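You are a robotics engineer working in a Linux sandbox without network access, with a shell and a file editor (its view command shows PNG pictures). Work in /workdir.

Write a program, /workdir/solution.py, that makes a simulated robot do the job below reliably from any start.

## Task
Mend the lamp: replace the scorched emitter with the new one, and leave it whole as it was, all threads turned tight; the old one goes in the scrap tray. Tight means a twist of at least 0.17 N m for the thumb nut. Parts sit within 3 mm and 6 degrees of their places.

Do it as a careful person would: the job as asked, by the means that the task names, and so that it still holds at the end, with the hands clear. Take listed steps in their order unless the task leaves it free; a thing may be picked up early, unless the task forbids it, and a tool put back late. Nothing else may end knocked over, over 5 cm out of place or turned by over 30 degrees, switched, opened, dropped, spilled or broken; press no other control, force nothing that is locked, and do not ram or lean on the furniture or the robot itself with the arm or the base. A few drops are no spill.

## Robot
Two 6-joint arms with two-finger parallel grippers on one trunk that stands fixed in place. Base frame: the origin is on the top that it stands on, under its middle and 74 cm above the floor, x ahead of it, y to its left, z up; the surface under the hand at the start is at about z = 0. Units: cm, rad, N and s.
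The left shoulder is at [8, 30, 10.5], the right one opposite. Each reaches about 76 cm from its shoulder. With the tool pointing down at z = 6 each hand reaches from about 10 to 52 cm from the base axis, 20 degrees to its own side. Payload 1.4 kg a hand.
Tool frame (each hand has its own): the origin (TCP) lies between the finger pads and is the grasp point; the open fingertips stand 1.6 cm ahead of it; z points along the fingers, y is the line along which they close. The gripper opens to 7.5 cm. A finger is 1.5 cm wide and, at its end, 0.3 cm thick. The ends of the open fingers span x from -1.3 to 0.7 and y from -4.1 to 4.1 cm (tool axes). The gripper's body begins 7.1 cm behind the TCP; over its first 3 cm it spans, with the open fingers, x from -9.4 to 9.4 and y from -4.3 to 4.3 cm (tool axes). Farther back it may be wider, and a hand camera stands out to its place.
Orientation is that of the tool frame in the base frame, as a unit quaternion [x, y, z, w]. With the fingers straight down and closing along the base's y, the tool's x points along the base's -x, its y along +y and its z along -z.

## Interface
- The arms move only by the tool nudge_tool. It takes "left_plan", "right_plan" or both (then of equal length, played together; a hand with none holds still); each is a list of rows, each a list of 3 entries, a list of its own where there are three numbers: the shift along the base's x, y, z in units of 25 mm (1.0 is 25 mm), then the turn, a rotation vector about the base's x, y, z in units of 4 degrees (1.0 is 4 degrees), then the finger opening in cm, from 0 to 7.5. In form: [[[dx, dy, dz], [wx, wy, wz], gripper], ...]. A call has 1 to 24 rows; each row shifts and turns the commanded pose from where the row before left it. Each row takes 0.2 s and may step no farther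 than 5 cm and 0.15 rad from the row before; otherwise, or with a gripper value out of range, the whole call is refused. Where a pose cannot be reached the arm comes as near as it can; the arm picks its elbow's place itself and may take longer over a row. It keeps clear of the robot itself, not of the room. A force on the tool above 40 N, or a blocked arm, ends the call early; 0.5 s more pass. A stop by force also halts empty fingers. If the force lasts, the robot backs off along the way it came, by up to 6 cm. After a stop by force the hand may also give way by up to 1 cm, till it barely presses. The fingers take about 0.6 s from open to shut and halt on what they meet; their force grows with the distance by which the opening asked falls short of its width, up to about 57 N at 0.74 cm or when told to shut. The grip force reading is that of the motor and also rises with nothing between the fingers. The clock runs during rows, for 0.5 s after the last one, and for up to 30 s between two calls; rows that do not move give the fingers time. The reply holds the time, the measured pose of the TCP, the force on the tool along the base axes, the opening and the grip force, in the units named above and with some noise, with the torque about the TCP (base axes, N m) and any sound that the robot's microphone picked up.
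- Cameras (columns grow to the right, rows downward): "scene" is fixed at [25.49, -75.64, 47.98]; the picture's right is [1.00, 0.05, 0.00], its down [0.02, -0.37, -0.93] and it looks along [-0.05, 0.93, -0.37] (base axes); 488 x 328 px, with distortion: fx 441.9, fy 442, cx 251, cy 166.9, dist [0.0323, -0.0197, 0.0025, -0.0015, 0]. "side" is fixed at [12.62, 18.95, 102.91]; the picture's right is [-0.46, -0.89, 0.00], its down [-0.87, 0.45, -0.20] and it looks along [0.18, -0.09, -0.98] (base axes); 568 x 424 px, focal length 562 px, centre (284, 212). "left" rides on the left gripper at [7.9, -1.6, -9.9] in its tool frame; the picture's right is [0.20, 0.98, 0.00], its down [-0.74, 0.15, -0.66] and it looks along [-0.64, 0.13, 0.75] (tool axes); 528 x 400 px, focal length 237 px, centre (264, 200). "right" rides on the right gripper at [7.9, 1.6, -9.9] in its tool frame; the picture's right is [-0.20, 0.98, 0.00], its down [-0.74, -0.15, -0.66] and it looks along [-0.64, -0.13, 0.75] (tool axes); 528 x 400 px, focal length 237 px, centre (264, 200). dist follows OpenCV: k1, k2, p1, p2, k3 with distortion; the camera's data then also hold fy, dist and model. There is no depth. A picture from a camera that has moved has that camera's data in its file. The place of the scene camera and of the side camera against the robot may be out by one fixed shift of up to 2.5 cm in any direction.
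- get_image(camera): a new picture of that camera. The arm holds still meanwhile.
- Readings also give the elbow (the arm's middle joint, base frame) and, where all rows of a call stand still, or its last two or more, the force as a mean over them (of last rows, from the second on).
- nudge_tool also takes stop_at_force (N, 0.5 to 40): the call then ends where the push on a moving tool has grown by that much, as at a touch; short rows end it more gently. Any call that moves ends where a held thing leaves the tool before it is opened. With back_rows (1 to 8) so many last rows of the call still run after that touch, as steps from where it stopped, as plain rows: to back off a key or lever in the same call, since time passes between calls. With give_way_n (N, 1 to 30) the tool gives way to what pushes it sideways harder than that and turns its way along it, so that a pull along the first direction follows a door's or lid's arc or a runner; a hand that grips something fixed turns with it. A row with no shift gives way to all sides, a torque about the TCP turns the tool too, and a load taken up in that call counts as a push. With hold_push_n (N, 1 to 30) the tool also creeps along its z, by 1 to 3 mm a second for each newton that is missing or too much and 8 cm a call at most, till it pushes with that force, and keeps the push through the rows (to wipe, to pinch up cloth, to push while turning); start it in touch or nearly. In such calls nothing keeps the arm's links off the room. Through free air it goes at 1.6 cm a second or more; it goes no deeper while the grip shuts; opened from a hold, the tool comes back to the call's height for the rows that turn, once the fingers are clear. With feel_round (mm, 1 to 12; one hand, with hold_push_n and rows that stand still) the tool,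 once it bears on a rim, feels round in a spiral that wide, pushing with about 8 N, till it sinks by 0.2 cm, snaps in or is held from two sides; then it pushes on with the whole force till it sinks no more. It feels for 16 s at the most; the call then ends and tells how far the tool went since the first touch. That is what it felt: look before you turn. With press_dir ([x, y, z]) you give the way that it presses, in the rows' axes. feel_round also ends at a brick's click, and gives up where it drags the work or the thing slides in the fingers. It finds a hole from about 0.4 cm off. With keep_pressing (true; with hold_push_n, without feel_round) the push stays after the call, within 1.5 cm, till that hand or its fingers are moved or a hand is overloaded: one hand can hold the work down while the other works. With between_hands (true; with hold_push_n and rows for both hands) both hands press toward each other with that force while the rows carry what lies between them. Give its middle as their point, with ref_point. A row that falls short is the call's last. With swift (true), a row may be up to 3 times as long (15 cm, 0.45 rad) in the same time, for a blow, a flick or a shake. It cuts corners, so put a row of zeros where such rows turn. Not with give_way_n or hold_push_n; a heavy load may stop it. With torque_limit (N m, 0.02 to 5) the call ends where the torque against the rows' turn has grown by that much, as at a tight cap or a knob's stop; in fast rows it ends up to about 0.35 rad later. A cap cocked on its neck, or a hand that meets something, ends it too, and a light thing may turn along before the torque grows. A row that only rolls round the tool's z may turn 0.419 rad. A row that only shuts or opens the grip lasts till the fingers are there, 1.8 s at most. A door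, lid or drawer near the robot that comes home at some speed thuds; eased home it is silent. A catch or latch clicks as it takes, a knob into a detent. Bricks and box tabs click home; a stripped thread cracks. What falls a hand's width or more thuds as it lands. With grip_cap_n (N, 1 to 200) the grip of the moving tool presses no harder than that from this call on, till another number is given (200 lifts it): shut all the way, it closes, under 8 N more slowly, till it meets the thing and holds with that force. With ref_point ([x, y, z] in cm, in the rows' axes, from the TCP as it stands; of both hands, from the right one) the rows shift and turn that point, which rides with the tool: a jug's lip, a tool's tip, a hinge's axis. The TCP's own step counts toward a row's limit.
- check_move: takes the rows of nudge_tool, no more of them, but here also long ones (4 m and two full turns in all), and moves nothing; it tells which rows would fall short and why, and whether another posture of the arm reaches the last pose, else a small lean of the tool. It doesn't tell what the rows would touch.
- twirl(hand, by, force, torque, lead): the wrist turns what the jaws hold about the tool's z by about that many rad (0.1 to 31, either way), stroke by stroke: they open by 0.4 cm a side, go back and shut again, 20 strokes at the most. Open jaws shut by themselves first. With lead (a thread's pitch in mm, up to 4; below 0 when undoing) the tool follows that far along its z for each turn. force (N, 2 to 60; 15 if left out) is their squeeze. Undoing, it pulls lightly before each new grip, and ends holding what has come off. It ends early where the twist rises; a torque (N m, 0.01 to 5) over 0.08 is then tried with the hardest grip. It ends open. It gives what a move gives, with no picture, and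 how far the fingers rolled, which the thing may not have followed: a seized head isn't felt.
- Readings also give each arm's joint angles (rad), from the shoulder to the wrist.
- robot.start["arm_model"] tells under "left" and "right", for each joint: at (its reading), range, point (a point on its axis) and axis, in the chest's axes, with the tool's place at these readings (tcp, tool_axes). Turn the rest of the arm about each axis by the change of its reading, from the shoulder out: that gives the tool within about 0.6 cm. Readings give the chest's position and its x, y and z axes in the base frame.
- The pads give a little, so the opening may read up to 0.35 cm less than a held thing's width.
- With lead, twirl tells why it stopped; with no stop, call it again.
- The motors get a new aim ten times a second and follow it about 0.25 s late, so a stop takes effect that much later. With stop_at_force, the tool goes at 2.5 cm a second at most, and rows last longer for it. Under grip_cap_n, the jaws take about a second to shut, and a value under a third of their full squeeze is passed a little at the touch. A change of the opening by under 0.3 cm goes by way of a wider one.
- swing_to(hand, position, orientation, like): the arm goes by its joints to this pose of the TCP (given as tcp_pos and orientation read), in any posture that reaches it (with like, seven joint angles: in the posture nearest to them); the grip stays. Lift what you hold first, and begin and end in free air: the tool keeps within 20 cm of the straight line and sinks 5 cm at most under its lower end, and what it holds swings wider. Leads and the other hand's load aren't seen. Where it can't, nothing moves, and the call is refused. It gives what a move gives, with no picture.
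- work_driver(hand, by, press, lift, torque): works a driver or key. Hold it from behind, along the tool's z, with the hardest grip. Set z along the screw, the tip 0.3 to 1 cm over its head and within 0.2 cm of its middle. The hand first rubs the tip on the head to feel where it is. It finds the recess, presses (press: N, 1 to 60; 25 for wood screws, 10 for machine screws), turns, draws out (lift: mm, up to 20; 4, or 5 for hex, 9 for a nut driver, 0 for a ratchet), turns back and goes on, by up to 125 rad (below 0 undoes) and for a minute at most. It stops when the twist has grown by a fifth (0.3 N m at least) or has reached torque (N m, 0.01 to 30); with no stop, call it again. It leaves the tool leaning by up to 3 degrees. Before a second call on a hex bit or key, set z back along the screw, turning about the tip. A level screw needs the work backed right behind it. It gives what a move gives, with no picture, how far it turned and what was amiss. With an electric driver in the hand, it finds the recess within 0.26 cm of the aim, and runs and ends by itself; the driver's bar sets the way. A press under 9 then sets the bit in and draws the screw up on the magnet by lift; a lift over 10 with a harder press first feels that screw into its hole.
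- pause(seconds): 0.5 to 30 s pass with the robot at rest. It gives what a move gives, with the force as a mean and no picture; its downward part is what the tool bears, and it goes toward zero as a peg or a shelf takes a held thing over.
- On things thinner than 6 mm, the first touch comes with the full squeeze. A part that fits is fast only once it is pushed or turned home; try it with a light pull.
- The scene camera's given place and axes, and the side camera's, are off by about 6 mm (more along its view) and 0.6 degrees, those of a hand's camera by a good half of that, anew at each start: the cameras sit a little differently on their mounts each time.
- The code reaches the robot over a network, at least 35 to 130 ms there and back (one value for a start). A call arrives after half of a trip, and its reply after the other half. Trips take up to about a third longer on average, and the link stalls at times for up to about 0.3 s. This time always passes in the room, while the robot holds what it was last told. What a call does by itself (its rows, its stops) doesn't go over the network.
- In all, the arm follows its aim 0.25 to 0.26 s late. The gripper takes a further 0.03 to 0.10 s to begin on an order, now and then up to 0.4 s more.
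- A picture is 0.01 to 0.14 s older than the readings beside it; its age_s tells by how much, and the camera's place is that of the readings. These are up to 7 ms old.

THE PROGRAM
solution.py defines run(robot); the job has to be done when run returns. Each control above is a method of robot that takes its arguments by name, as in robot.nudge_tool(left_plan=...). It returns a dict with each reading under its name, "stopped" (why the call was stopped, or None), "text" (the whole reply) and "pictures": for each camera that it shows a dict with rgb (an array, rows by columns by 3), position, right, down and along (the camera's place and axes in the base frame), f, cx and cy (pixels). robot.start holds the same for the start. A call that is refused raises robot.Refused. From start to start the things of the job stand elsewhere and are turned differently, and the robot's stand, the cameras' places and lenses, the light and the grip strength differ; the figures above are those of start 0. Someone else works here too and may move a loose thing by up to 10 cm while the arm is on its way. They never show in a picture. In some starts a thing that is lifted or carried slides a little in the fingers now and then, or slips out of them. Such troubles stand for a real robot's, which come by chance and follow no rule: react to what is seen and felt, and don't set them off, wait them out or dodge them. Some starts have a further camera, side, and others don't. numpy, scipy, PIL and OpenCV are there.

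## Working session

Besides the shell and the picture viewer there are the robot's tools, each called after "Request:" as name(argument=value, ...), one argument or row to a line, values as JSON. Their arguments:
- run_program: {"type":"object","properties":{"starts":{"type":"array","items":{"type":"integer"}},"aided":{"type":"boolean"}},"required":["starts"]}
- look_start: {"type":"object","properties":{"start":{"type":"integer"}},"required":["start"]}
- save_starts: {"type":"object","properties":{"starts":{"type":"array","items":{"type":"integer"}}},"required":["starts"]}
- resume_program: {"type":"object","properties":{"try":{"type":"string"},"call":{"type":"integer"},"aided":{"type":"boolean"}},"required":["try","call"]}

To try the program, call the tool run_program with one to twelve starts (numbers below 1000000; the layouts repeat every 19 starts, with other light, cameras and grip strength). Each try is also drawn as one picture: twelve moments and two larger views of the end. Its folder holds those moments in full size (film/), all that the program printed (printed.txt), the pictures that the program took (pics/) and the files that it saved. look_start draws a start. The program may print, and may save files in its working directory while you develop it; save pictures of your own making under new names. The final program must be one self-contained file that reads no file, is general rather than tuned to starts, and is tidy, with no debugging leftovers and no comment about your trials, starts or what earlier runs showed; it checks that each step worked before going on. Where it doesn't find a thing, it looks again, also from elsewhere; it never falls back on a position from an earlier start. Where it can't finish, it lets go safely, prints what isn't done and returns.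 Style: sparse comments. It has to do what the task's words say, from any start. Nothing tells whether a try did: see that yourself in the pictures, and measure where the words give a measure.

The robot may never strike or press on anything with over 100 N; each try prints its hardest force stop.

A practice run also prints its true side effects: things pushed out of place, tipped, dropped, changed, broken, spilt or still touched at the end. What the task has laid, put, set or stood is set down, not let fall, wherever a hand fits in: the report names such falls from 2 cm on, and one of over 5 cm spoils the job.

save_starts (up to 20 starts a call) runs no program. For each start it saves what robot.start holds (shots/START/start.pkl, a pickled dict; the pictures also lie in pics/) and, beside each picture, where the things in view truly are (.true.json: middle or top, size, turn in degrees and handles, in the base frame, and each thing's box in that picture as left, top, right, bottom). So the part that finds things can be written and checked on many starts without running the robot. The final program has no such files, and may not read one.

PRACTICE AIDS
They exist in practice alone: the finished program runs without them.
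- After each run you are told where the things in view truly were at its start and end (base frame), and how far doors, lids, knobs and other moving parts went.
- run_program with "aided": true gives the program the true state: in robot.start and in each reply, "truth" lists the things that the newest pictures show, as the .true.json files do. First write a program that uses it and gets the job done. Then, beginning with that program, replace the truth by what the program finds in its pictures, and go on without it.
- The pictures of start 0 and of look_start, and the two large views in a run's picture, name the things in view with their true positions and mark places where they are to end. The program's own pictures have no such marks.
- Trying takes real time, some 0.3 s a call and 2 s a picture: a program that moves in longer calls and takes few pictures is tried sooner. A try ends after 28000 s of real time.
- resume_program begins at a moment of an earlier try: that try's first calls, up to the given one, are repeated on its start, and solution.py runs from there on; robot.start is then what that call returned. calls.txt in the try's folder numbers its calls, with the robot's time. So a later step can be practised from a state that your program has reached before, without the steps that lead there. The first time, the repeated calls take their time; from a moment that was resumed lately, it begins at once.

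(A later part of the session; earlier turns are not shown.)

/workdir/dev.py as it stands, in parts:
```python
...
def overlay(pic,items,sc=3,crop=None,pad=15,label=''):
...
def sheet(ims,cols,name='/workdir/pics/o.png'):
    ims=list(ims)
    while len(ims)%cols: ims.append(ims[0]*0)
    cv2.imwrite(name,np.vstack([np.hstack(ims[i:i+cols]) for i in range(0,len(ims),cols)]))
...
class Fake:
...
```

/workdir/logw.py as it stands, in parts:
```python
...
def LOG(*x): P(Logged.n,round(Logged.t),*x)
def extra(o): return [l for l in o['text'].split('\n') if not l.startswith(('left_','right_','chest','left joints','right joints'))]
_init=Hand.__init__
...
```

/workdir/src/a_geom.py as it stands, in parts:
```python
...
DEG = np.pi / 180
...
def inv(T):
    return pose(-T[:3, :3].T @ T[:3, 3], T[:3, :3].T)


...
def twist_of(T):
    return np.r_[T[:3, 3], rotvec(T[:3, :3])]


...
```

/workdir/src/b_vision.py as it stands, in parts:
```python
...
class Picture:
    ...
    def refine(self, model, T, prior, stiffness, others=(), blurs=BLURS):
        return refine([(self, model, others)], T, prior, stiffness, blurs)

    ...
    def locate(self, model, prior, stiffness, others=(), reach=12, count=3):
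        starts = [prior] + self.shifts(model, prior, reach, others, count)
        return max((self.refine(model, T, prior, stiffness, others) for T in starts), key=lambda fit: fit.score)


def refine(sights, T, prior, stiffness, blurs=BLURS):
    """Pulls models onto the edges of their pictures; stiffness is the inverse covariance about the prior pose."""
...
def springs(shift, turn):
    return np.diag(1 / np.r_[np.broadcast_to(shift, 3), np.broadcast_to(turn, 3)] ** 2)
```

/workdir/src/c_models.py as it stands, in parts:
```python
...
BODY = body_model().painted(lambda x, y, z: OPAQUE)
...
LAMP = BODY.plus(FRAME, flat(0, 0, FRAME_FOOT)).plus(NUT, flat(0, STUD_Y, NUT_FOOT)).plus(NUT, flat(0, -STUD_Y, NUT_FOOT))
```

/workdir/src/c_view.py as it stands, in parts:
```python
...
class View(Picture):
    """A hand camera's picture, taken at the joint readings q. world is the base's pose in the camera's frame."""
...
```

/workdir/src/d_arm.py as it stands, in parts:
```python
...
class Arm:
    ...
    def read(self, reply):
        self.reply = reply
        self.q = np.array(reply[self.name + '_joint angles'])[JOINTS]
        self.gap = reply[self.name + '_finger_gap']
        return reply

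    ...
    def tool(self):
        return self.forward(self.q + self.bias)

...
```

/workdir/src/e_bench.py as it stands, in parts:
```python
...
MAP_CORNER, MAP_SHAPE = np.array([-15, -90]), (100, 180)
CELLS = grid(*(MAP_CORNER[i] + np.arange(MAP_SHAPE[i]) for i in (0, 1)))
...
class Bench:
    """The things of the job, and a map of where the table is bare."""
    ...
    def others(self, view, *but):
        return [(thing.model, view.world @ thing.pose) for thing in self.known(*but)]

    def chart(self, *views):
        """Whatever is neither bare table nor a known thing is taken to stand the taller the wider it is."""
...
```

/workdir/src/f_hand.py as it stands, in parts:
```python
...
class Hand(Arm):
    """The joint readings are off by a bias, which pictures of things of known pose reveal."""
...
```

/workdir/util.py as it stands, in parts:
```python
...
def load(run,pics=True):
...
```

```bash
cd /workdir; head -75 runs/023_start100/out.txt | cut -c1-190; sed -n '/^8[0-9] /,/^95 /p' runs/023_start100/out.txt | cut -c1-150 | head -60
```

```text
4 9 calibrate [ 0.    0.17  0.07  0.44 -0.54  0.21] [27.67 -4.86 -0.    0.09] [0.02]
6 13 calibrate [-0.   -0.68  0.39  1.09  1.24  4.59] [28.32 -5.51  0.1   0.01] [0.69 2.01]
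8 16 calibrate [ 0.   -0.17  0.46  0.7   0.99  4.71] [28.4  -5.28 -0.02  0.  ] [1.2  2.78 2.55]
10 20 calibrate [-0.   -0.04  0.22  0.73  1.27  4.95] [28.62 -5.36  0.04 -0.  ] [1.5  3.16 5.05 1.59]
12 24 calibrate [0.   0.02 0.25 0.67 1.28 4.86] [28.61 -5.33  0.01  0.  ] [1.86 2.97 4.56 1.92 3.09]
14 29 calibrate [0.   0.02 0.2  0.66 1.36 4.91] [28.69 -5.37  0.02 -0.  ] [1.68 3.32 5.55 1.46 3.88 2.18]
16 32 calibrate [ 0.   -0.13  0.59  0.39  1.34  4.74] [28.66 -5.39 -0.06 -0.  ] [2.37 4.05 5.45 1.1  3.81 2.06 1.21]
24 41 judge scrap tray True 0.54 0.95 0.97 35 [ 32.41 -22.64  -0.57] 1
24 41 judge scrap tray True 0.51 0.96 0.97 32 [ 32.39 -22.7   -0.48] 0
24 41 judge scrap tray True 0.6 0.92 0.95 43 [ 32.23 -22.91   0.13] 0
24 41 judge scrap tray True 0.54 0.95 0.97 36 [ 32.42 -22.62  -0.58] 1
24 41 judge scrap tray True 0.5 0.96 0.97 30 [ 32.39 -22.67  -0.43] 0
24 41 judge scrap tray True 0.6 0.94 0.96 41 [ 32.24 -22.9    0.09] 0
24 41 judge scrap tray True 0.61 0.92 0.95 44 [ 32.23 -22.91   0.14] 0
24 41 judge scrap tray True 0.61 0.91 0.95 45 [ 32.22 -22.92   0.15] 0
24 41 judge new emitter False 0.52 0.42 0.87 15 [ 60.83 -23.26   1.2 ] 180
24 41 judge new emitter False 0.53 0.42 0.86 16 [ 60.65 -23.28   1.32] 180
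24 41 judge new emitter False 0.55 0.32 0.72 37 [ 60.83 -26.66   1.89] 90
24 41 judge new emitter False 0.55 0.32 0.72 37 [ 60.52 -26.66   2.11] 90
24 41 judge new emitter False 0.55 0.32 0.72 37 [ 60.65 -26.66   2.01] 90
24 41 judge new emitter False 0.51 0.31 0.88 37 [ 59.67 -26.73   1.93] 90
24 41 judge new emitter False 0.51 0.31 0.88 37 [ 59.6  -26.73   1.98] 90
24 41 judge new emitter False 0.37 0.46 0.96 5 [ 61.06 -23.76   1.14] 180
24 41 judge new emitter True 0.44 0.74 1.0 27 [18.08 -2.42 -0.32] 0
24 41 judge new emitter True 0.44 0.74 1.0 27 [18.08 -2.41 -0.33] 0
24 41 judge new emitter True 0.43 0.74 1.0 26 [18.06 -2.47 -0.27] 0
24 41 judge new emitter True 0.44 0.74 1.0 26 [18.07 -2.45 -0.29] 0
24 41 judge new emitter True 0.45 0.76 1.0 29 [18.19 -2.11 -0.66] 0
24 41 judge new emitter True 0.42 0.71 1.0 23 [17.99 -2.68 -0.05] 0
24 41 judge new emitter True 0.42 0.71 1.0 23 [17.99 -2.71 -0.01] 0
24 41 judge new emitter True 0.42 0.7 1.0 23 [17.99 -2.67 -0.05] 0
24 41 STEP take off the first thumb nut
26 48 lamp 0.72 223 [ 0.01  0.07 -0.14  0.18 -0.07  0.07]
26 48 judge thumb nut True 0.69 0.9 1.0 31 [28.66 -2.    7.21] 0
26 48 nut 0.0 0.011 [ 0.52 -0.06 -2.56 -0.13  0.58 -0.5 ]
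28 50 lamp 0.75 221 [ 0.06 -0.01 -0.06 -0.34 -2.73  0.15]
28 50 judge thumb nut False 0.19 0.67 0.69 -11 [28.65 -1.99  6.16] 0
28 50 TROUBLE a thumb nut is not on its stud
31 54 lamp 0.76 224 [ 0.09  0.08 -0.01  0.21 -0.61  0.11]
31 54 judge thumb nut True 0.67 0.91 1.0 29 [28.67 -1.99  7.23] 0
31 54 nut 0.005 0.035 [ 0.41 -0.22 -2.3  -1.64 -1.81 -0.02]
33 55 lamp 0.75 221 [ 0.04  0.05  0.01 -0.35 -2.69  0.18]
33 55 judge thumb nut False 0.17 0.76 1.0 -10 [28.65 -1.99  7.28] 0
33 55 TROUBLE a thumb nut is not on its stud
36 59 lamp 0.77 224 [ 0.05  0.09 -0.04  0.26 -0.56  0.16]
36 59 judge thumb nut True 0.67 0.9 1.0 28 [28.68 -1.99  7.22] 0
36 59 nut 0.017 0.019 [ 0.55 -0.21 -2.21 -1.23 -1.61 -0.27]
38 61 lamp 0.72 222 [-0.03  0.02 -0.16  0.17  0.31  0.09]
38 61 judge thumb nut True 0.67 0.92 1.0 28 [28.64 -2.01  7.19] 0
38 61 nut 0.017 -0.01 [-0.1  -0.16 -2.28 -0.43 -0.88  0.32]
41 65 lamp 0.73 221 [-0.05  0.16 -0.01 -0.58 -2.43  0.34]
41 65 judge thumb nut False 0.16 0.79 0.97 -10 [28.65 -1.99  7.38] 0
41 65 TROUBLE a thumb nut is not on its stud
44 69 lamp 0.74 225 [ 0.07  0.12  0.01  0.26 -0.57  0.07]
44 69 judge thumb nut True 0.69 0.89 1.0 30 [28.67 -1.99  7.23] 0
44 69 nut 0.007 0.032 [ 0.57 -0.04 -2.24 -1.45 -1.65 -0.42]
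46 71 lamp 0.74 221 [ 0.02  0.08 -0.06 -0.21 -2.78  0.23]
46 71 judge thumb nut False 0.22 0.66 0.73 -10 [28.66 -1.99  6.2 ] 0
46 71 TROUBLE a thumb nut is not on its stud
49 75 lamp 0.76 224 [ 0.08  0.1  -0.01  0.21 -0.62  0.13]
49 75 judge thumb nut True 0.64 0.95 1.0 26 [28.68 -1.99  7.24] 0
49 75 nut 0.017 0.043 [ 0.62 -0.26 -2.34 -1.73 -1.4  -0.35]
51 77 lamp 0.71 222 [-0.02  0.11 -0.14  0.29  0.02  0.05]
51 77 judge thumb nut True 0.68 0.92 1.0 30 [28.66 -2.    7.21] 0
51 77 nut 0.027 0.007 [ 0.01 -0.12 -2.36 -0.42 -0.37  0.11]
54 80 lamp 0.7 222 [-0.04  0.11 -0.12  0.24  0.11  0.1 ]
54 80 judge thumb nut True 0.63 0.89 1.0 25 [28.65 -2.    7.21] 0
54 80 nut 0.019 0.008 [ 0.    0.1  -0.2  -0.52 -0.11 -0.01]
56 86 turn 1.7 twist 0.07 gap 2.2 [2.3, 1.9, 2.6]
57 89 turn -1.7 twist 0.05 gap 3.71 [2.3, 3.4, 0.3]
58 89 lamp 0.71 222 [ 0.03 -0.   -0.07  0.33 -0.16 -0.19]
58 89 judge thumb nut True 0.55 0.88 1.0 19 [28.67 -1.99  7.27] 0
58 89 nut 0.069 0.066 [ 0.08  0.1   0.07  0.37  0.25 -0.53]
59 94 turn 1.7 twist 0.06 gap 2.27 [2.3, 1.7, 1.6]
60 98 turn -1.7 twist 0.04 gap 3.67 [2.9, 3.4, 1.1]
80 148 lamp 0.71 222 [ 0.08  0.03 -0.08  0.61  0.   -0.18]
80 148 judge thumb nut True 0.61 0.85 0.99 24 [28.67 -1.99  7.59] 0
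80 148 nut 0.449 0.388 [ 0.1   0.26 -0.    0.1  -0.58 -0.29]
82 154 turn 1.7 twist 0.04 gap 2.27 [1.6, 2.0, 0.5]
83 158 turn -1.7 twist 0.05 gap 3.67 [3.2, 3.0, 1.5]
84 158 lamp 0.73 221 [ 0.18 -0.06  0.07 -0.5  -2.81 -0.07]
84 158 judge thumb nut False 0.17 0.84 0.91 -9 [28.67 -1.99  7.98] 0
84 158 TROUBLE a thumb nut is not on its stud
86 161 judge thumb nut True 0.61 0.97 1.0 23 [28.84 -2.27  7.12] 0
86 161 judge thumb nut True 0.54 0.95 1.0 19 [28.84 -2.28  7.11] 0
86 161 judge thumb nut True 0.62 0.94 1.0 25 [28.78 -2.16  7.34] 0
86 161 judge thumb nut False 0.35 0.96 1.0 3 [28.82 -2.27  7.14] 0
86 161 judge thumb nut True 0.65 0.97 1.0 26 [28.81 -2.22  7.23] 0
86 161 judge thumb nut True 0.63 0.91 1.0 26 [28.77 -2.15  7.37] 0
86 161 judge thumb nut True 0.68 0.9 1.0 29 [28.77 -2.15  7.38] 0
86 161 judge thumb nut True 0.63 0.92 1.0 26 [28.78 -2.16  7.35] 0
86 161 FOUND thumb nut [28.67 -1.96  7.75] 117 0
86 161 grip thumb nut 0.14 1.4 [28.59 -1.9   9.57] 2.44 0.0
89 170 judge thumb nut True 0.73 0.95 1.0 34 [28.62 -1.83  7.66] 1
89 170 judge thumb nut True 0.42 0.97 1.0 8 [28.31 -1.37  8.85] 180
91 172 judge thumb nut True 0.72 0.92 1.0 32 [28.75 -1.88  7.62] 1
91 172 at [-0.23 -0.23 -0.22  0.38 -0.22  1.48]
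93 175 closed 2.24 2.4
94 177 aside thumb nut [12.  3.  0.]
95 181 SAYS ['stops so far: 1, the hardest at 44 N', 'stopped in row 11 (right hand): the force on the tool passed its limit at 44 N (the readings are
```

```bash
cd /workdir; cat runs/023_start108/out.txt | cut -c1-200 | tail -18; python3 -c "
from util import *
L=load('runs/023_start108');print(L[0][2]['text'][:1500]);print(list(L[0][2]['pictures']))
for n,k,o in L[1:]: print(n,o.get('right_joint angles'),o.get('left_joint angles'))"
```

```text
4 8 calibrate [-0.    0.02  1.11 -7.69 -7.48  0.98] [ 56.11 -37.36   0.04  -1.94] [0.93]
5 14 SAYS ['head pan, tilt: [0.304, 0.967]']
7 17 SAYS ['head pan, tilt: [0.304, 0.967]']
Traceback (most recent call last):
  File "solution.py", line 1685, in run
    try: _run(Logged(robot))
         ~~~~^^^^^^^^^^^^^^^
  File "solution.py", line 1635, in run
    worker.survey(view, fit)
    ~~~~~~~~~~~~~^^^^^^^^^^^
  File "solution.py", line 1089, in survey
    hand.move(hand.facing(lamp[:3, 3], *station), opening=3.0 if i < 2 else 7.5)
    ~~~~~~~~~^^^^^^^^^^^^^^^^^^^^^^^^^^^^^^^^^^^^^^^^^^^^^^^^^^^^^^^^^^^^^^^^^^^
  File "solution.py", line 734, in move
    raise Trouble('a pose is out of reach')
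<run_path>.Trouble: a pose is out of reach

cpu 4.506890381
time_s: 0.0
left_tcp_pos: [39.8, 29.36, 11.42]
left_orientation: [-0.004, 1.0, -0.007, -0.002]
left_force: [0.5, 0.1, -0.3]
left_torque: [-0.01, -0.03, 0.0]
left_finger_gap: 7.5
left_grasp_force: 0.0
left_joint angles: [0.01, 0.435, 0.0, 1.339, 1.374, 1.557, 0.017]
left_elbow: [19.09, 29.89, 34.5]
right_tcp_pos: [39.83, -29.38, 12.16]
right_orientation: [0.003, 1.0, 0.005, -0.01]
right_force: [-0.3, -0.4, 0.3]
right_torque: [0.01, -0.03, 0.01]
right_finger_gap: 7.5
right_grasp_force: 0.0
right_joint angles: [0.01, 0.452, 0.0, 1.286, 1.422, 1.56, 0.016]
right_elbow: [19.51, -29.79, 34.31]
chest position: [-0.0, -0.01, 10.5]
chest axes: [[1.0, 0.0, 0.0], [0.0, 1.0, 0.0], [0.0, 0.0, 1.0]]
head pan, tilt: [0.304, 0.967]
['scene', 'right', 'left', 'side']
nudge_tool [-0.449, -0.03, 0.0, 1.756, 1.407, 1.583, -0.007] [0.01, 0.435, 0.0, 1.339, 1.374, 1.557, 0.017]
nudge_tool [-0.45, -0.03, 0.0, 1.758, 1.407, 1.583, -0.007] [-0.456, -0.035, 0.0, 1.749, 1.393, 1.578, 0.002]
nudge_tool [0.557, -0.255, 0.0, 1.773, 1.262, 1.564, 0.016] [-0.456, -0.035, 0.0, 1.751, 1.393, 1.578, 0.002]
get_image None None
nudge_tool [-0.147, 0.702, 0.0, 0.742, 1.491, 1.705, -0.017] [-0.456, -0.035, 0.0, 1.751, 1.393, 1.578, 0.002]
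get_image None None
nudge_tool [0.017, 0.616, 0.0, 0.935, 1.501, 1.923, 0.82] [-0.456, -0.037, 0.0, 1.752, 1.395, 1.578, 0.002]
get_image None None
```

```bash
cd /workdir; sed -i "s/'chest','left joints'/'chest','head pan','stops so','left joints'/" logw.py; cat >> dev.py <<'EOF'
class Replay:
    """R=Replay(dir); R.at(n) -> (bench, hand, view) as they stood when call n (a get_image) returned"""
    def __init__(s,run):
        s.L=load(glob.glob(f'/workdir/runs/{run}*')[0],pics=False);st=s.L[0][2]
        for p in st['pictures'].values(): p['rgb']=s.dec(p)
        s.bench=Bench();s.hands={};s.st=st;s.shots=[i for i,(n,k,o) in enumerate(s.L) if n=='get_image']
    def dec(s,p): return cv2.imdecode(np.frombuffer(p['rgb'],np.uint8),1)
    def at(s,n,after=False):
        _,k,o=s.L[n];name=k['camera'];b=s.bench
        if name not in s.hands:
            sf=Hand.study_fingers;Hand.study_fingers=lambda *a:0;s.hands[name]=Hand(Fake(s.st),name,b);Hand.study_fingers=sf
        h=s.hands[name];S=s.L[min(n+after,len(s.L)-1)][2]['state']
        h.read(next(x[2] for x in s.L[n::-1] if name+'_joint angles' in x[2]))
        for t,(t.pose,t.grip,t.lost) in zip(b.things,S['things']): t.mirages=[]
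        h.mount,h.usual_bias,bias,held,h.opening=S['hands'][name];h.held=None if held is None else b.things[held];h.bias=bias if after else h.usual_bias
        for a in('bare','seen'): setattr(b,a,np.unpackbits(S[a])[:len(CELLS)].reshape(MAP_SHAPE).astype(bool))
        b.chart();d=dict(o['pictures'][name]);d['rgb']=s.dec(d);s.data=d
        if h.held: h.held.pose=h.tool()@inv(h.held.grip)
        return b,h,View(d,h.mount,h.gap,h.q,h.tool())
EOF
cat > z11.py <<'EOF'
from dev import *
ims=[]
for run,ns in (('023_start100',(26,28)),('023_start111',(28,51))):
  R=Replay(run)
  for n in ns:
    b,h,v=R.at(n);o=b.others(v,b.lamp);T=v.world@b.lamp.pose
    f=v.locate(BODY,T,springs(.3,.02),o);g=v.locate(LAMP,T,springs(.3,.02));k=v.refine(BODY,g.T,T,springs(.3,.02),o,(.55,))
    for x in (f,g,k): print(n,round(x.support,2),round(x.score),twist_of(inv(T)@x.T)/(1,1,1,DEG,DEG,DEG))
    ims.append(overlay(v,[(BODY,f.T,o),(LAMP,g.T)],3.6,[210,180]))
sheet(ims,2)
EOF
python3 z11.py
```

```text
26 0.72 94 [ 0.012  0.066 -0.14   0.182 -0.074  0.072]
26 0.68 170 [ 0.014  0.071 -0.148  0.28  -0.131  0.096]
26 0.73 96 [ 0.012  0.066 -0.16   0.267 -0.046  0.063]
28 0.75 98 [ 0.062 -0.011 -0.062 -0.336 -2.726  0.153]
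28 0.68 170 [ 0.03   0.003 -0.122  0.263  0.011  0.029]
28 0.72 94 [ 0.024 -0.003 -0.145  0.254  0.268 -0.03 ]
28 0.72 92 [ 0.055  0.06  -0.029 -0.073 -2.692  0.167]
28 0.65 157 [ 0.025  0.074 -0.057  0.33  -0.08   0.05 ]
28 0.68 85 [ 0.015  0.074 -0.041  0.301  0.295  0.005]
51 0.7 86 [ 0.115 -0.05  -0.058 -0.051 -2.685  0.111]
51 0.58 118 [ 0.074 -0.015 -0.056  0.576 -0.102 -0.149]
51 0.67 83 [ 0.078 -0.036 -0.106  0.438  0.044 -0.135]
```

View /workdir/pics/o.png

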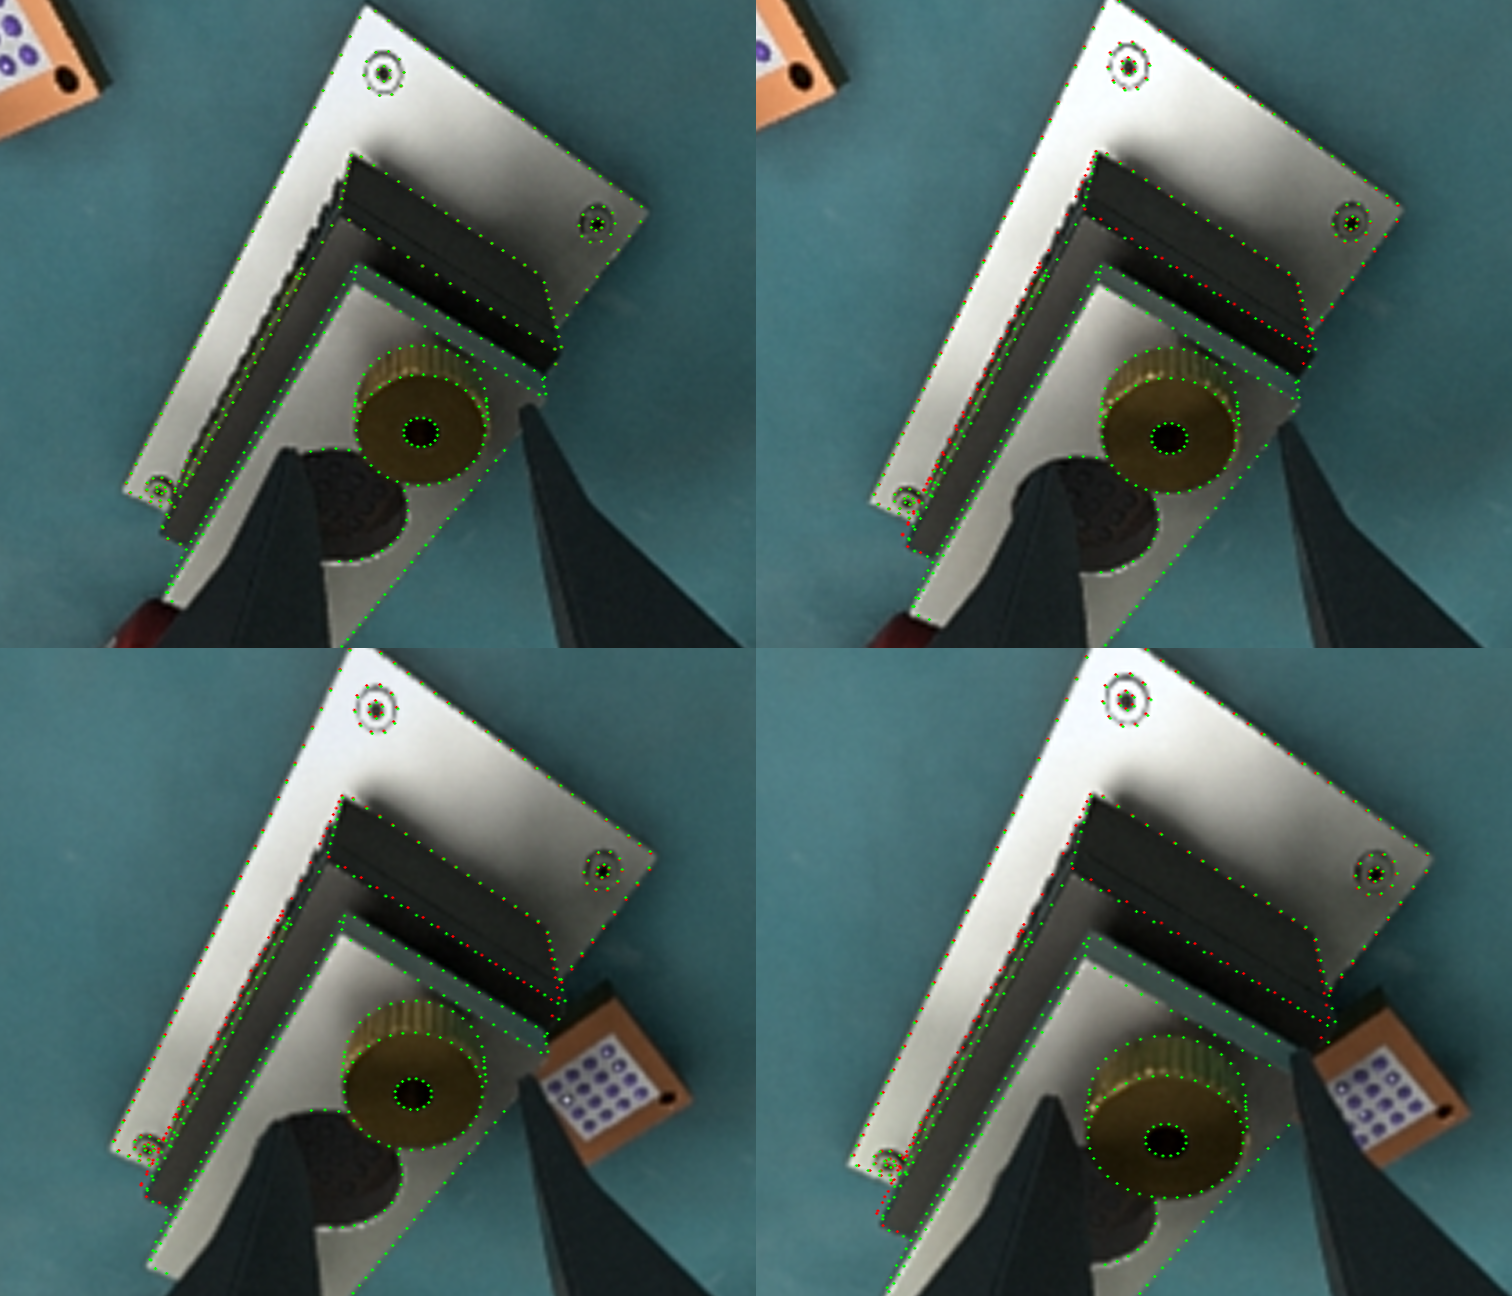

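```bash
cd /workdir && ls && wc -l src/*.py logw.py dev.py && cat src/a_geom.py src/b_vision.py
```

```text
an1.py
an2.py
b2.py
base.py
body.py
build.sh
dev.py
fing.pkl
kin.py
logw.py
mont.py
pics
r106.py
runs
shots
solution.py
src
start0
summ.py
tb.py
tile.py
util.py
z1.py
z10.py
z11.py
z12.py
z2.py
z3.py
z4.py
z5.py
z6.py
z7.py
z8.py
z9.py
  129 src/a_geom.py
  264 src/b_vision.py
  117 src/c_models.py
   76 src/c_view.py
  172 src/d_arm.py
  167 src/e_bench.py
  125 src/f_hand.py
  404 src/g_job.py
  196 src/h_nuts.py
   37 logw.py
   87 dev.py
 1774 total
"""Replaces the scorched emitter of the UV lamp. Lengths in cm, angles in rad, poses as 4x4 matrices."""
import functools
import itertools

import cv2
import numpy as np
from scipy.optimize import least_squares
from scipy.spatial import ConvexHull
from scipy.spatial.transform import Rotation

DEG = np.pi / 180
X, Y, Z = np.eye(3)
RANDOM = np.random.default_rng(0)


# ---------------------------------------------------------------- geometry

def rot(vector):
    return cv2.Rodrigues(np.asarray(vector, float))[0]


def rotvec(R):
    return Rotation.from_matrix(R).as_rotvec()


def pose(p=(0, 0, 0), R=np.eye(3)):
    T = np.eye(4)
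    T[:3, :3], T[:3, 3] = R, p
    return T


def poses(points, rotations):
    shape = np.broadcast_shapes(points.shape[:-1], rotations.shape[:-2])
    T = np.zeros(shape + (4, 4), np.float32)
    T[..., :3, :3], T[..., :3, 3], T[..., 3, 3] = rotations, points, 1
    return T.reshape(-1, 4, 4)


def flat(x, y, z=0.0, yaw=0.0):
    return pose((x, y, z), rot(yaw * Z))


def inv(T):
    return pose(-T[:3, :3].T @ T[:3, 3], T[:3, :3].T)


def apply(T, points):
    return np.asarray(points, float) @ T[:3, :3].T + T[:3, 3]


def step(twist):
    return pose(twist[:3], rot(twist[3:]))


def twist_of(T):
    return np.r_[T[:3, 3], rotvec(T[:3, :3])]


def raised(T, height):
    return pose(height * Z) @ T


def yaw_of(T):
    return np.arctan2(T[1, 0], T[0, 0])


def tilt_of(T):
    return np.arccos(np.clip(T[2, 2], -1, 1))


def angle_between(a, b):
    return np.arccos(np.clip(unit(a) @ unit(b), -1, 1))


def swing(a, b):
    """The least turn, as a rotation vector, that takes direction a to direction b."""
    return unit(np.cross(a, b) + 1e-8 * Y) * angle_between(a, b)


def toward(angle):
    return np.array([np.cos(angle), np.sin(angle)])


def wrap(angle):
    return (angle + np.pi) % (2 * np.pi) - np.pi


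def unit(v):
    return v / np.maximum(np.linalg.norm(v, axis=-1, keepdims=True), 1e-9)


def norm(v):
    return np.linalg.norm(v, axis=-1)


def corners(low, high):
    return np.array(list(itertools.product(*zip(low, high))), float)


def grid(xs, ys):
    return np.stack(np.meshgrid(xs, ys, 0.0, indexing='ij'), axis=-1).reshape(-1, 3)


class Solid:
    """A convex body."""

    def __init__(self, points):
        self.points = np.asarray(points, float)
        hull = ConvexHull(self.points)
        planes = np.unique(hull.equations.round(6), axis=0)
        self.normals, self.offsets, self.faces = planes[:, :3], planes[:, 3], self.points[hull.simplices]

    def skin(self, spacing):
        """Points spread over the surface."""
        a, b, c = self.faces.transpose(1, 0, 2)
        area = np.cumsum(norm(np.cross(b - a, c - a)) / 2)
        which = np.searchsorted(area, np.arange(0, area[-1], spacing ** 2))
        return (self.faces[which] * RANDOM.dirichlet((1, 1, 1), len(which))[..., None]).sum(axis=1)

    def distance(self, points):
        return (points @ self.normals.T + self.offsets).max(axis=-1)

    def hides(self, eye, points, margin):
        a = points @ self.normals.T + self.offsets - margin
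        b = eye @ self.normals.T + self.offsets - margin
        t = a / np.where(abs(a - b) < 1e-9, 1e-9, a - b)
        enter = np.where(a > 0, np.where(b > 0, 9, t), 0).max(axis=1)
        leave = np.where((b > 0) & (a <= 0), t, 1).min(axis=1)
        return enter < leave


# ---------------------------------------------------------------- edge models

BLURS = (2.5, 1.4, 0.8, 0.55)
TABLE, OPAQUE, RED, WARM, GREY, PALE, DARK, CLEAR = range(8)
DIRECTIONS = unit(np.array([p for p in itertools.product(range(-3, 4), repeat=3) if np.abs(p).max() == 3], np.float32))


class Model:
    """Edges, round outlines, coloured specks and the solids that may hide them."""

    def __init__(self):
        self.edges = np.zeros((0, 7))  # point, tangent, weight
        self.rounds = np.zeros((0, 8))  # point on the axis, axis, signed radius, weight
        self.specks = np.zeros((0, 4))  # point, colour
        self.solids, self.aspects = [], {}

    def outline(self):
        return np.vstack([solid.points for solid in self.solids])

    def middle(self):
        return (self.outline.min(axis=0) + self.outline.max(axis=0)) / 2

    def radius(self):
        return norm(self.outline - self.middle).max()

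    def line(self, a, b, n, weight=1.0):
        a, b = np.array(a, float), np.array(b, float)
        points = a + ((np.arange(n) + 0.7) / (n + 0.4))[:, None] * (b - a)
        self.edges = np.vstack([self.edges, np.c_[points, np.tile(np.r_[unit(b - a), weight], (n, 1))]])
        return self

    def rectangle(self, hx, hy, z, nx, ny, weight=1.0):
        for s in (-1, 1):
            self.line((-hx, s * hy, z), (hx, s * hy, z), nx, weight)
            self.line((s * hx, -hy, z), (s * hx, hy, z), ny, weight)
        return self

    def uprights(self, hx, hy, z0, z1, n, weight=1.0):
        for x, y in itertools.product((-hx, hx), (-hy, hy)):
            self.line((x, y, z0), (x, y, z1), n, weight)
        return self

    def circle(self, x, y, z, radius, n, weight=1.0):
        a = np.arange(n) * 2 * np.pi / n
        c, s, one = np.cos(a), np.sin(a), np.ones(n)
        self.edges = np.vstack([self.edges, np.c_[x + radius * c, y + radius * s, z * one, -s, c, 0 * one, weight * one]])
        return self

    def block(self, hx, hy, z0, z1):
        self.solids.append(Solid(corners((-hx, -hy, z0), (hx, hy, z1))))
        return self

    def rod(self, a, b, radius, n, weight=1.0):
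        a, b = np.array(a, float), np.array(b, float)
        axis = unit(b - a)
        points = a + ((np.arange(n) + 0.5) / max(n, 1))[:, None] * (b - a)
        for r in (-radius, radius):
            self.rounds = np.vstack([self.rounds, np.c_[points, np.tile(np.r_[axis, r, weight], (n, 1))]])
        u = unit(np.cross(axis, X))
        ring = radius * np.array([rot(axis * k * np.pi / 8) @ u for k in range(16)])
        self.solids.append(Solid(np.vstack([a + ring, b + ring])))
        return self

    def painted(self, colour_at):
        twin = Model().plus(self, pose())
        points = np.vstack([solid.skin(self.radius / 8) for solid in self.solids])
        colours = np.broadcast_to(colour_at(*points.T), len(points))
        twin.specks = np.c_[points, colours][colours != CLEAR]
        return twin

    def plus(self, other, T):
        both = Model()
        for kind in ('edges', 'rounds'):
            rows = getattr(other, kind).copy()
            rows[:, :3], rows[:, 3:6] = apply(T, rows[:, :3]), rows[:, 3:6] @ T[:3, :3].T
            setattr(both, kind, np.vstack([getattr(self, kind), rows]))
        both.specks = np.vstack([self.specks, np.c_[apply(T, other.specks[:, :3]), other.specks[:, 3]]])
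        both.solids = self.solids + [Solid(apply(T, s.points)) for s in other.solids]
        return both

    def samples(self, eye):
        centre, axis, radius = self.rounds[:, :3], self.rounds[:, 3:6], self.rounds[:, 6:7]
        sight = eye - centre
        sight -= axis * (sight * axis).sum(axis=1, keepdims=True)
        sine = np.clip(abs(radius) / norm(sight)[:, None], 0, 0.9)
        rim = centre + abs(radius) * sine * unit(sight) + radius * np.sqrt(1 - sine ** 2) * np.cross(axis, unit(sight))
        return np.vstack([self.edges, np.c_[rim, axis, self.rounds[:, 7]]])

    def hides(self, eye, points, margin=-0.004):
        return np.any([np.zeros(len(points), bool)] + [solid.hides(eye, points, margin) for solid in self.solids], axis=0)

    def aspect(self, key):
        """Some of the edges and specks that show toward one of the DIRECTIONS."""
        if key not in self.aspects:
            eye = self.middle + 20 * DIRECTIONS[key]
            shown = [rows[~self.hides(eye, rows[:, :3])].astype(np.float32) for rows in (self.samples(eye), self.specks)]
            weight = np.cumsum(shown[0][:, 6])
            self.aspects[key] = (shown[0][np.searchsorted(weight, np.linspace(0, weight[-1], 80, endpoint=False))],
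                                 shown[1][np.linspace(0, len(shown[1]) - 1, 48).astype(int)])
        return self.aspects[key]

    def shown(self, places):
        """Edges and specks for each of many poses in a camera's frame."""
        eyes = -(places[:, None, :3, 3] @ places[:, :3, :3])[:, 0] - self.middle
        keys, which = np.unique((eyes @ DIRECTIONS.T).argmax(axis=1), return_inverse=True)
        return [np.array(rows)[which] for rows in zip(*map(self.aspect, keys))]


class Fit:
    def __init__(self, T, score=0.0, support=0.0, count=0, cov=np.eye(6)):
        self.T, self.score, self.support, self.count, self.cov = T, score, support, count, cov


class Picture:
    """A camera picture. Poses given to it are in the camera's frame: x right, y down, z along."""

    def __init__(self, data):
        self.rgb = np.asarray(data['rgb'], np.float32)
        self.f, self.centre = float(data['f']), np.array([data['cx'], data['cy']]) - 0.5
        if data.get('dist') is not None:
            K = np.array([[self.f, 0, self.centre[0]], [0, self.f, self.centre[1]], [0, 0, 1]])
            self.rgb = cv2.undistort(self.rgb, K, np.asarray(data['dist'], float))
        axes = np.array([data['right'], data['down'], data['along']], float).T
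        self.told = pose(data['position'], Rotation.from_matrix(axes).as_matrix())
        self.size = np.array(self.rgb.shape[1::-1])
        self.soft = cv2.GaussianBlur(self.rgb, (0, 0), 0.7)
        self.gx = cv2.Scharr(self.soft, -1, 1, 0, scale=1 / 32)
        self.gy = cv2.Scharr(self.soft, -1, 0, 1, scale=1 / 32)
        self.blind = np.zeros(self.rgb.shape[:2], np.uint8)
        self.rough = [2 * cv2.GaussianBlur(g, (0, 0), 1.3) for g in (self.gx, self.gy)]

    def project(self, points):
        return self.f * points[..., :2] / np.maximum(points[..., 2:], 0.2) + self.centre

    def pixels(self, points):
        at = np.clip(self.project(points) + 0.5, 0, self.size - 1).astype(int)
        return at[..., 1], at[..., 0]

    def rays(self, pixels):
        pixels = np.asarray(pixels, float)
        return np.concatenate([(pixels - self.centre) / self.f, np.ones(pixels.shape[:-1] + (1,))], axis=-1)

    def open_to_view(self, points, others=()):
        uv = self.project(points)
        inside = (points[:, 2] > 1) & (uv > 2).all(axis=1) & (uv < self.size - 3).all(axis=1)
        for other, place in others:
            back = inv(place)
            inside &= ~other.hides(back[:3, 3], apply(back, points), 0.08)
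        return inside & (self.blind[self.pixels(points)] == 0)

    def visible(self, model, T, others=()):
        eye = inv(T)[:3, 3]
        rows = model.samples(eye)
        points = apply(T, rows[:, :3])
        return rows, self.open_to_view(points, others) & ~model.hides(eye, rows[:, :3])

    def normals(self, rows, T):
        uv = self.project(apply(T, rows[:, :3]))
        along = unit(self.project(apply(T, rows[:, :3] + 0.01 * rows[:, 3:6])) - uv)
        return uv, along[:, ::-1] * (1, -1)

    def strength(self, uv, normal, offsets):
        """How strong an edge that runs across each normal is, at these offsets along it."""
        along = normal[:, ::-1] * (-1, 1)
        gx = gy = 0
        for aside in (-1.0, 0.0, 1.0):
            at = ((uv + aside * along)[:, None] + offsets[None, :, None] * normal[:, None]).astype(np.float32)
            gx = gx + cv2.remap(self.gx, at, None, cv2.INTER_CUBIC) / 3
            gy = gy + cv2.remap(self.gy, at, None, cv2.INTER_CUBIC) / 3
        nx, ny = normal[:, 0, None, None], normal[:, 1, None, None]
        return norm(gx * nx + gy * ny), norm(gy * nx - gx * ny)

    def crossings(self, uv, normal, reach):
        """Offsets and merits of the best few edges near each sample."""
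        offsets = np.arange(-reach, reach + 0.01, 0.5)
        across, askew = self.strength(uv, normal, offsets)
        before, here, after = across[:, :-2], across[:, 1:-1], across[:, 2:]
        merit = edge_merit(here, askew[:, 1:-1]) * ((here > before) & (here >= after))
        where = offsets[1:-1] + 0.25 * (after - before) / np.maximum(2 * here - before - after, 1e-6) * (merit > 0)
        best = np.argsort(-merit, axis=1)[:, :4]
        return np.take_along_axis(where, best, 1), np.take_along_axis(merit, best, 1)

    def jacobian(self, rows, T, normal):
        points = apply(T, rows[:, :3])
        depth = points[:, 2:]
        slope = np.c_[normal, -(normal * points[:, :2]).sum(axis=1, keepdims=True) / depth] * self.f / depth
        slope = slope @ T[:3, :3]
        return np.c_[slope, np.cross(rows[:, :3], slope)]

    def scores(self, rows, places):
        """A rough match of edge samples for each of many poses, good to about two pixels."""
        turned = places[:, :3, :3].transpose(0, 2, 1)
        points = rows[..., :3] @ turned + places[:, None, :3, 3]
        uv = self.project(points)
        along = unit(self.project(points + 0.01 * rows[..., 3:6] @ turned) - uv).astype(np.float32)
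        gx, gy = (cv2.remap(g, uv.astype(np.float32), None, cv2.INTER_LINEAR) for g in self.rough)
        tx, ty = along[..., :1], along[..., 1:]
        return edge_merit(norm(gx * ty - gy * tx), norm(gx * tx + gy * ty)).mean(axis=1)

    def refine(self, model, T, prior, stiffness, others=(), blurs=BLURS):
        return refine([(self, model, others)], T, prior, stiffness, blurs)

    def shifts(self, model, T, reach, others=(), count=3):
        """The model's best places within so many pixels, as poses."""
        rows, keep = self.visible(model, T, others)
        rows = rows[keep][::1 + keep.sum() // 300]
        if len(rows) < 8:
            return [T]
        uv, normal = self.normals(rows, T)
        span = int(1.5 * reach) + 1
        merit = edge_merit(*self.strength(uv, normal, np.arange(-span, span + 1.0))) * rows[:, 6:]
        grid = np.stack(np.meshgrid(*[np.arange(-reach, reach + 1)] * 2), axis=-1)
        score = merit[np.arange(len(rows)), (grid @ normal.T).round().astype(int) + span].sum(axis=-1).astype(np.float32)
        score = score - cv2.GaussianBlur(score, (0, 0), 3)
        peaks = np.argwhere(score == cv2.dilate(score, np.ones((5, 5), np.uint8)))
        peaks = sorted(peaks, key=lambda p: -score[tuple(p)])[:count]
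        middle = apply(T, rows[:, :3].mean(axis=0))
        moved = [unit(self.rays(self.project(middle) + grid[tuple(p)])) * norm(middle) for p in peaks]
        return [pose(m - middle) @ T for m in moved]

    def locate(self, model, prior, stiffness, others=(), reach=12, count=3):
        starts = [prior] + self.shifts(model, prior, reach, others, count)
        return max((self.refine(model, T, prior, stiffness, others) for T in starts), key=lambda fit: fit.score)


def refine(sights, T, prior, stiffness, blurs=BLURS):
    """Pulls models onto the edges of their pictures; stiffness is the inverse covariance about the prior pose."""
    for blur in blurs:
        found = []
        for picture, model, others in sights:
            rows, keep = picture.visible(model, T, others)
            if keep.sum() >= 8:
                start, normal = picture.normals(rows[keep], T)
                found.append((picture, rows[keep], start, normal, *picture.crossings(start, normal, np.ceil(2 + 2 * blur))))
        if not found:
            return Fit(T)
        for _ in range(4):
            away = twist_of(inv(prior) @ T)
            H, pull, hits, total = stiffness.copy(), -stiffness @ away, 0.0, 0.0
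            for picture, rows, start, normal, where, merit in found:
                miss = where - ((picture.project(apply(T, rows[:, :3])) - start) * normal).sum(axis=1, keepdims=True)
                belief = merit * np.exp(-0.5 * (miss / blur) ** 2)
                share = belief / (belief.sum(axis=1, keepdims=True) + 0.15) * rows[:, 6:] / blur ** 2
                J = picture.jacobian(rows, T, normal)
                H += J.T @ (J * share.sum(axis=1, keepdims=True))
                pull += J.T @ (share * miss).sum(axis=1)
                hits += (merit * np.exp(-0.5 * (miss / 0.7) ** 2)).max(axis=1) @ rows[:, 6]
                total += rows[:, 6].sum()
            T = T @ step(np.linalg.solve(H, pull))
    return Fit(T, hits - 0.3 * total - 0.25 * away @ stiffness @ away, hits / total, total, np.linalg.inv(H))


def edge_merit(across, askew):
    clean = np.maximum(across - 1.2 * askew - 1.0, 0)
    return clean / (clean + 3.0)


def springs(shift, turn):
    return np.diag(1 / np.r_[np.broadcast_to(shift, 3), np.broadcast_to(turn, 3)] ** 2)
```

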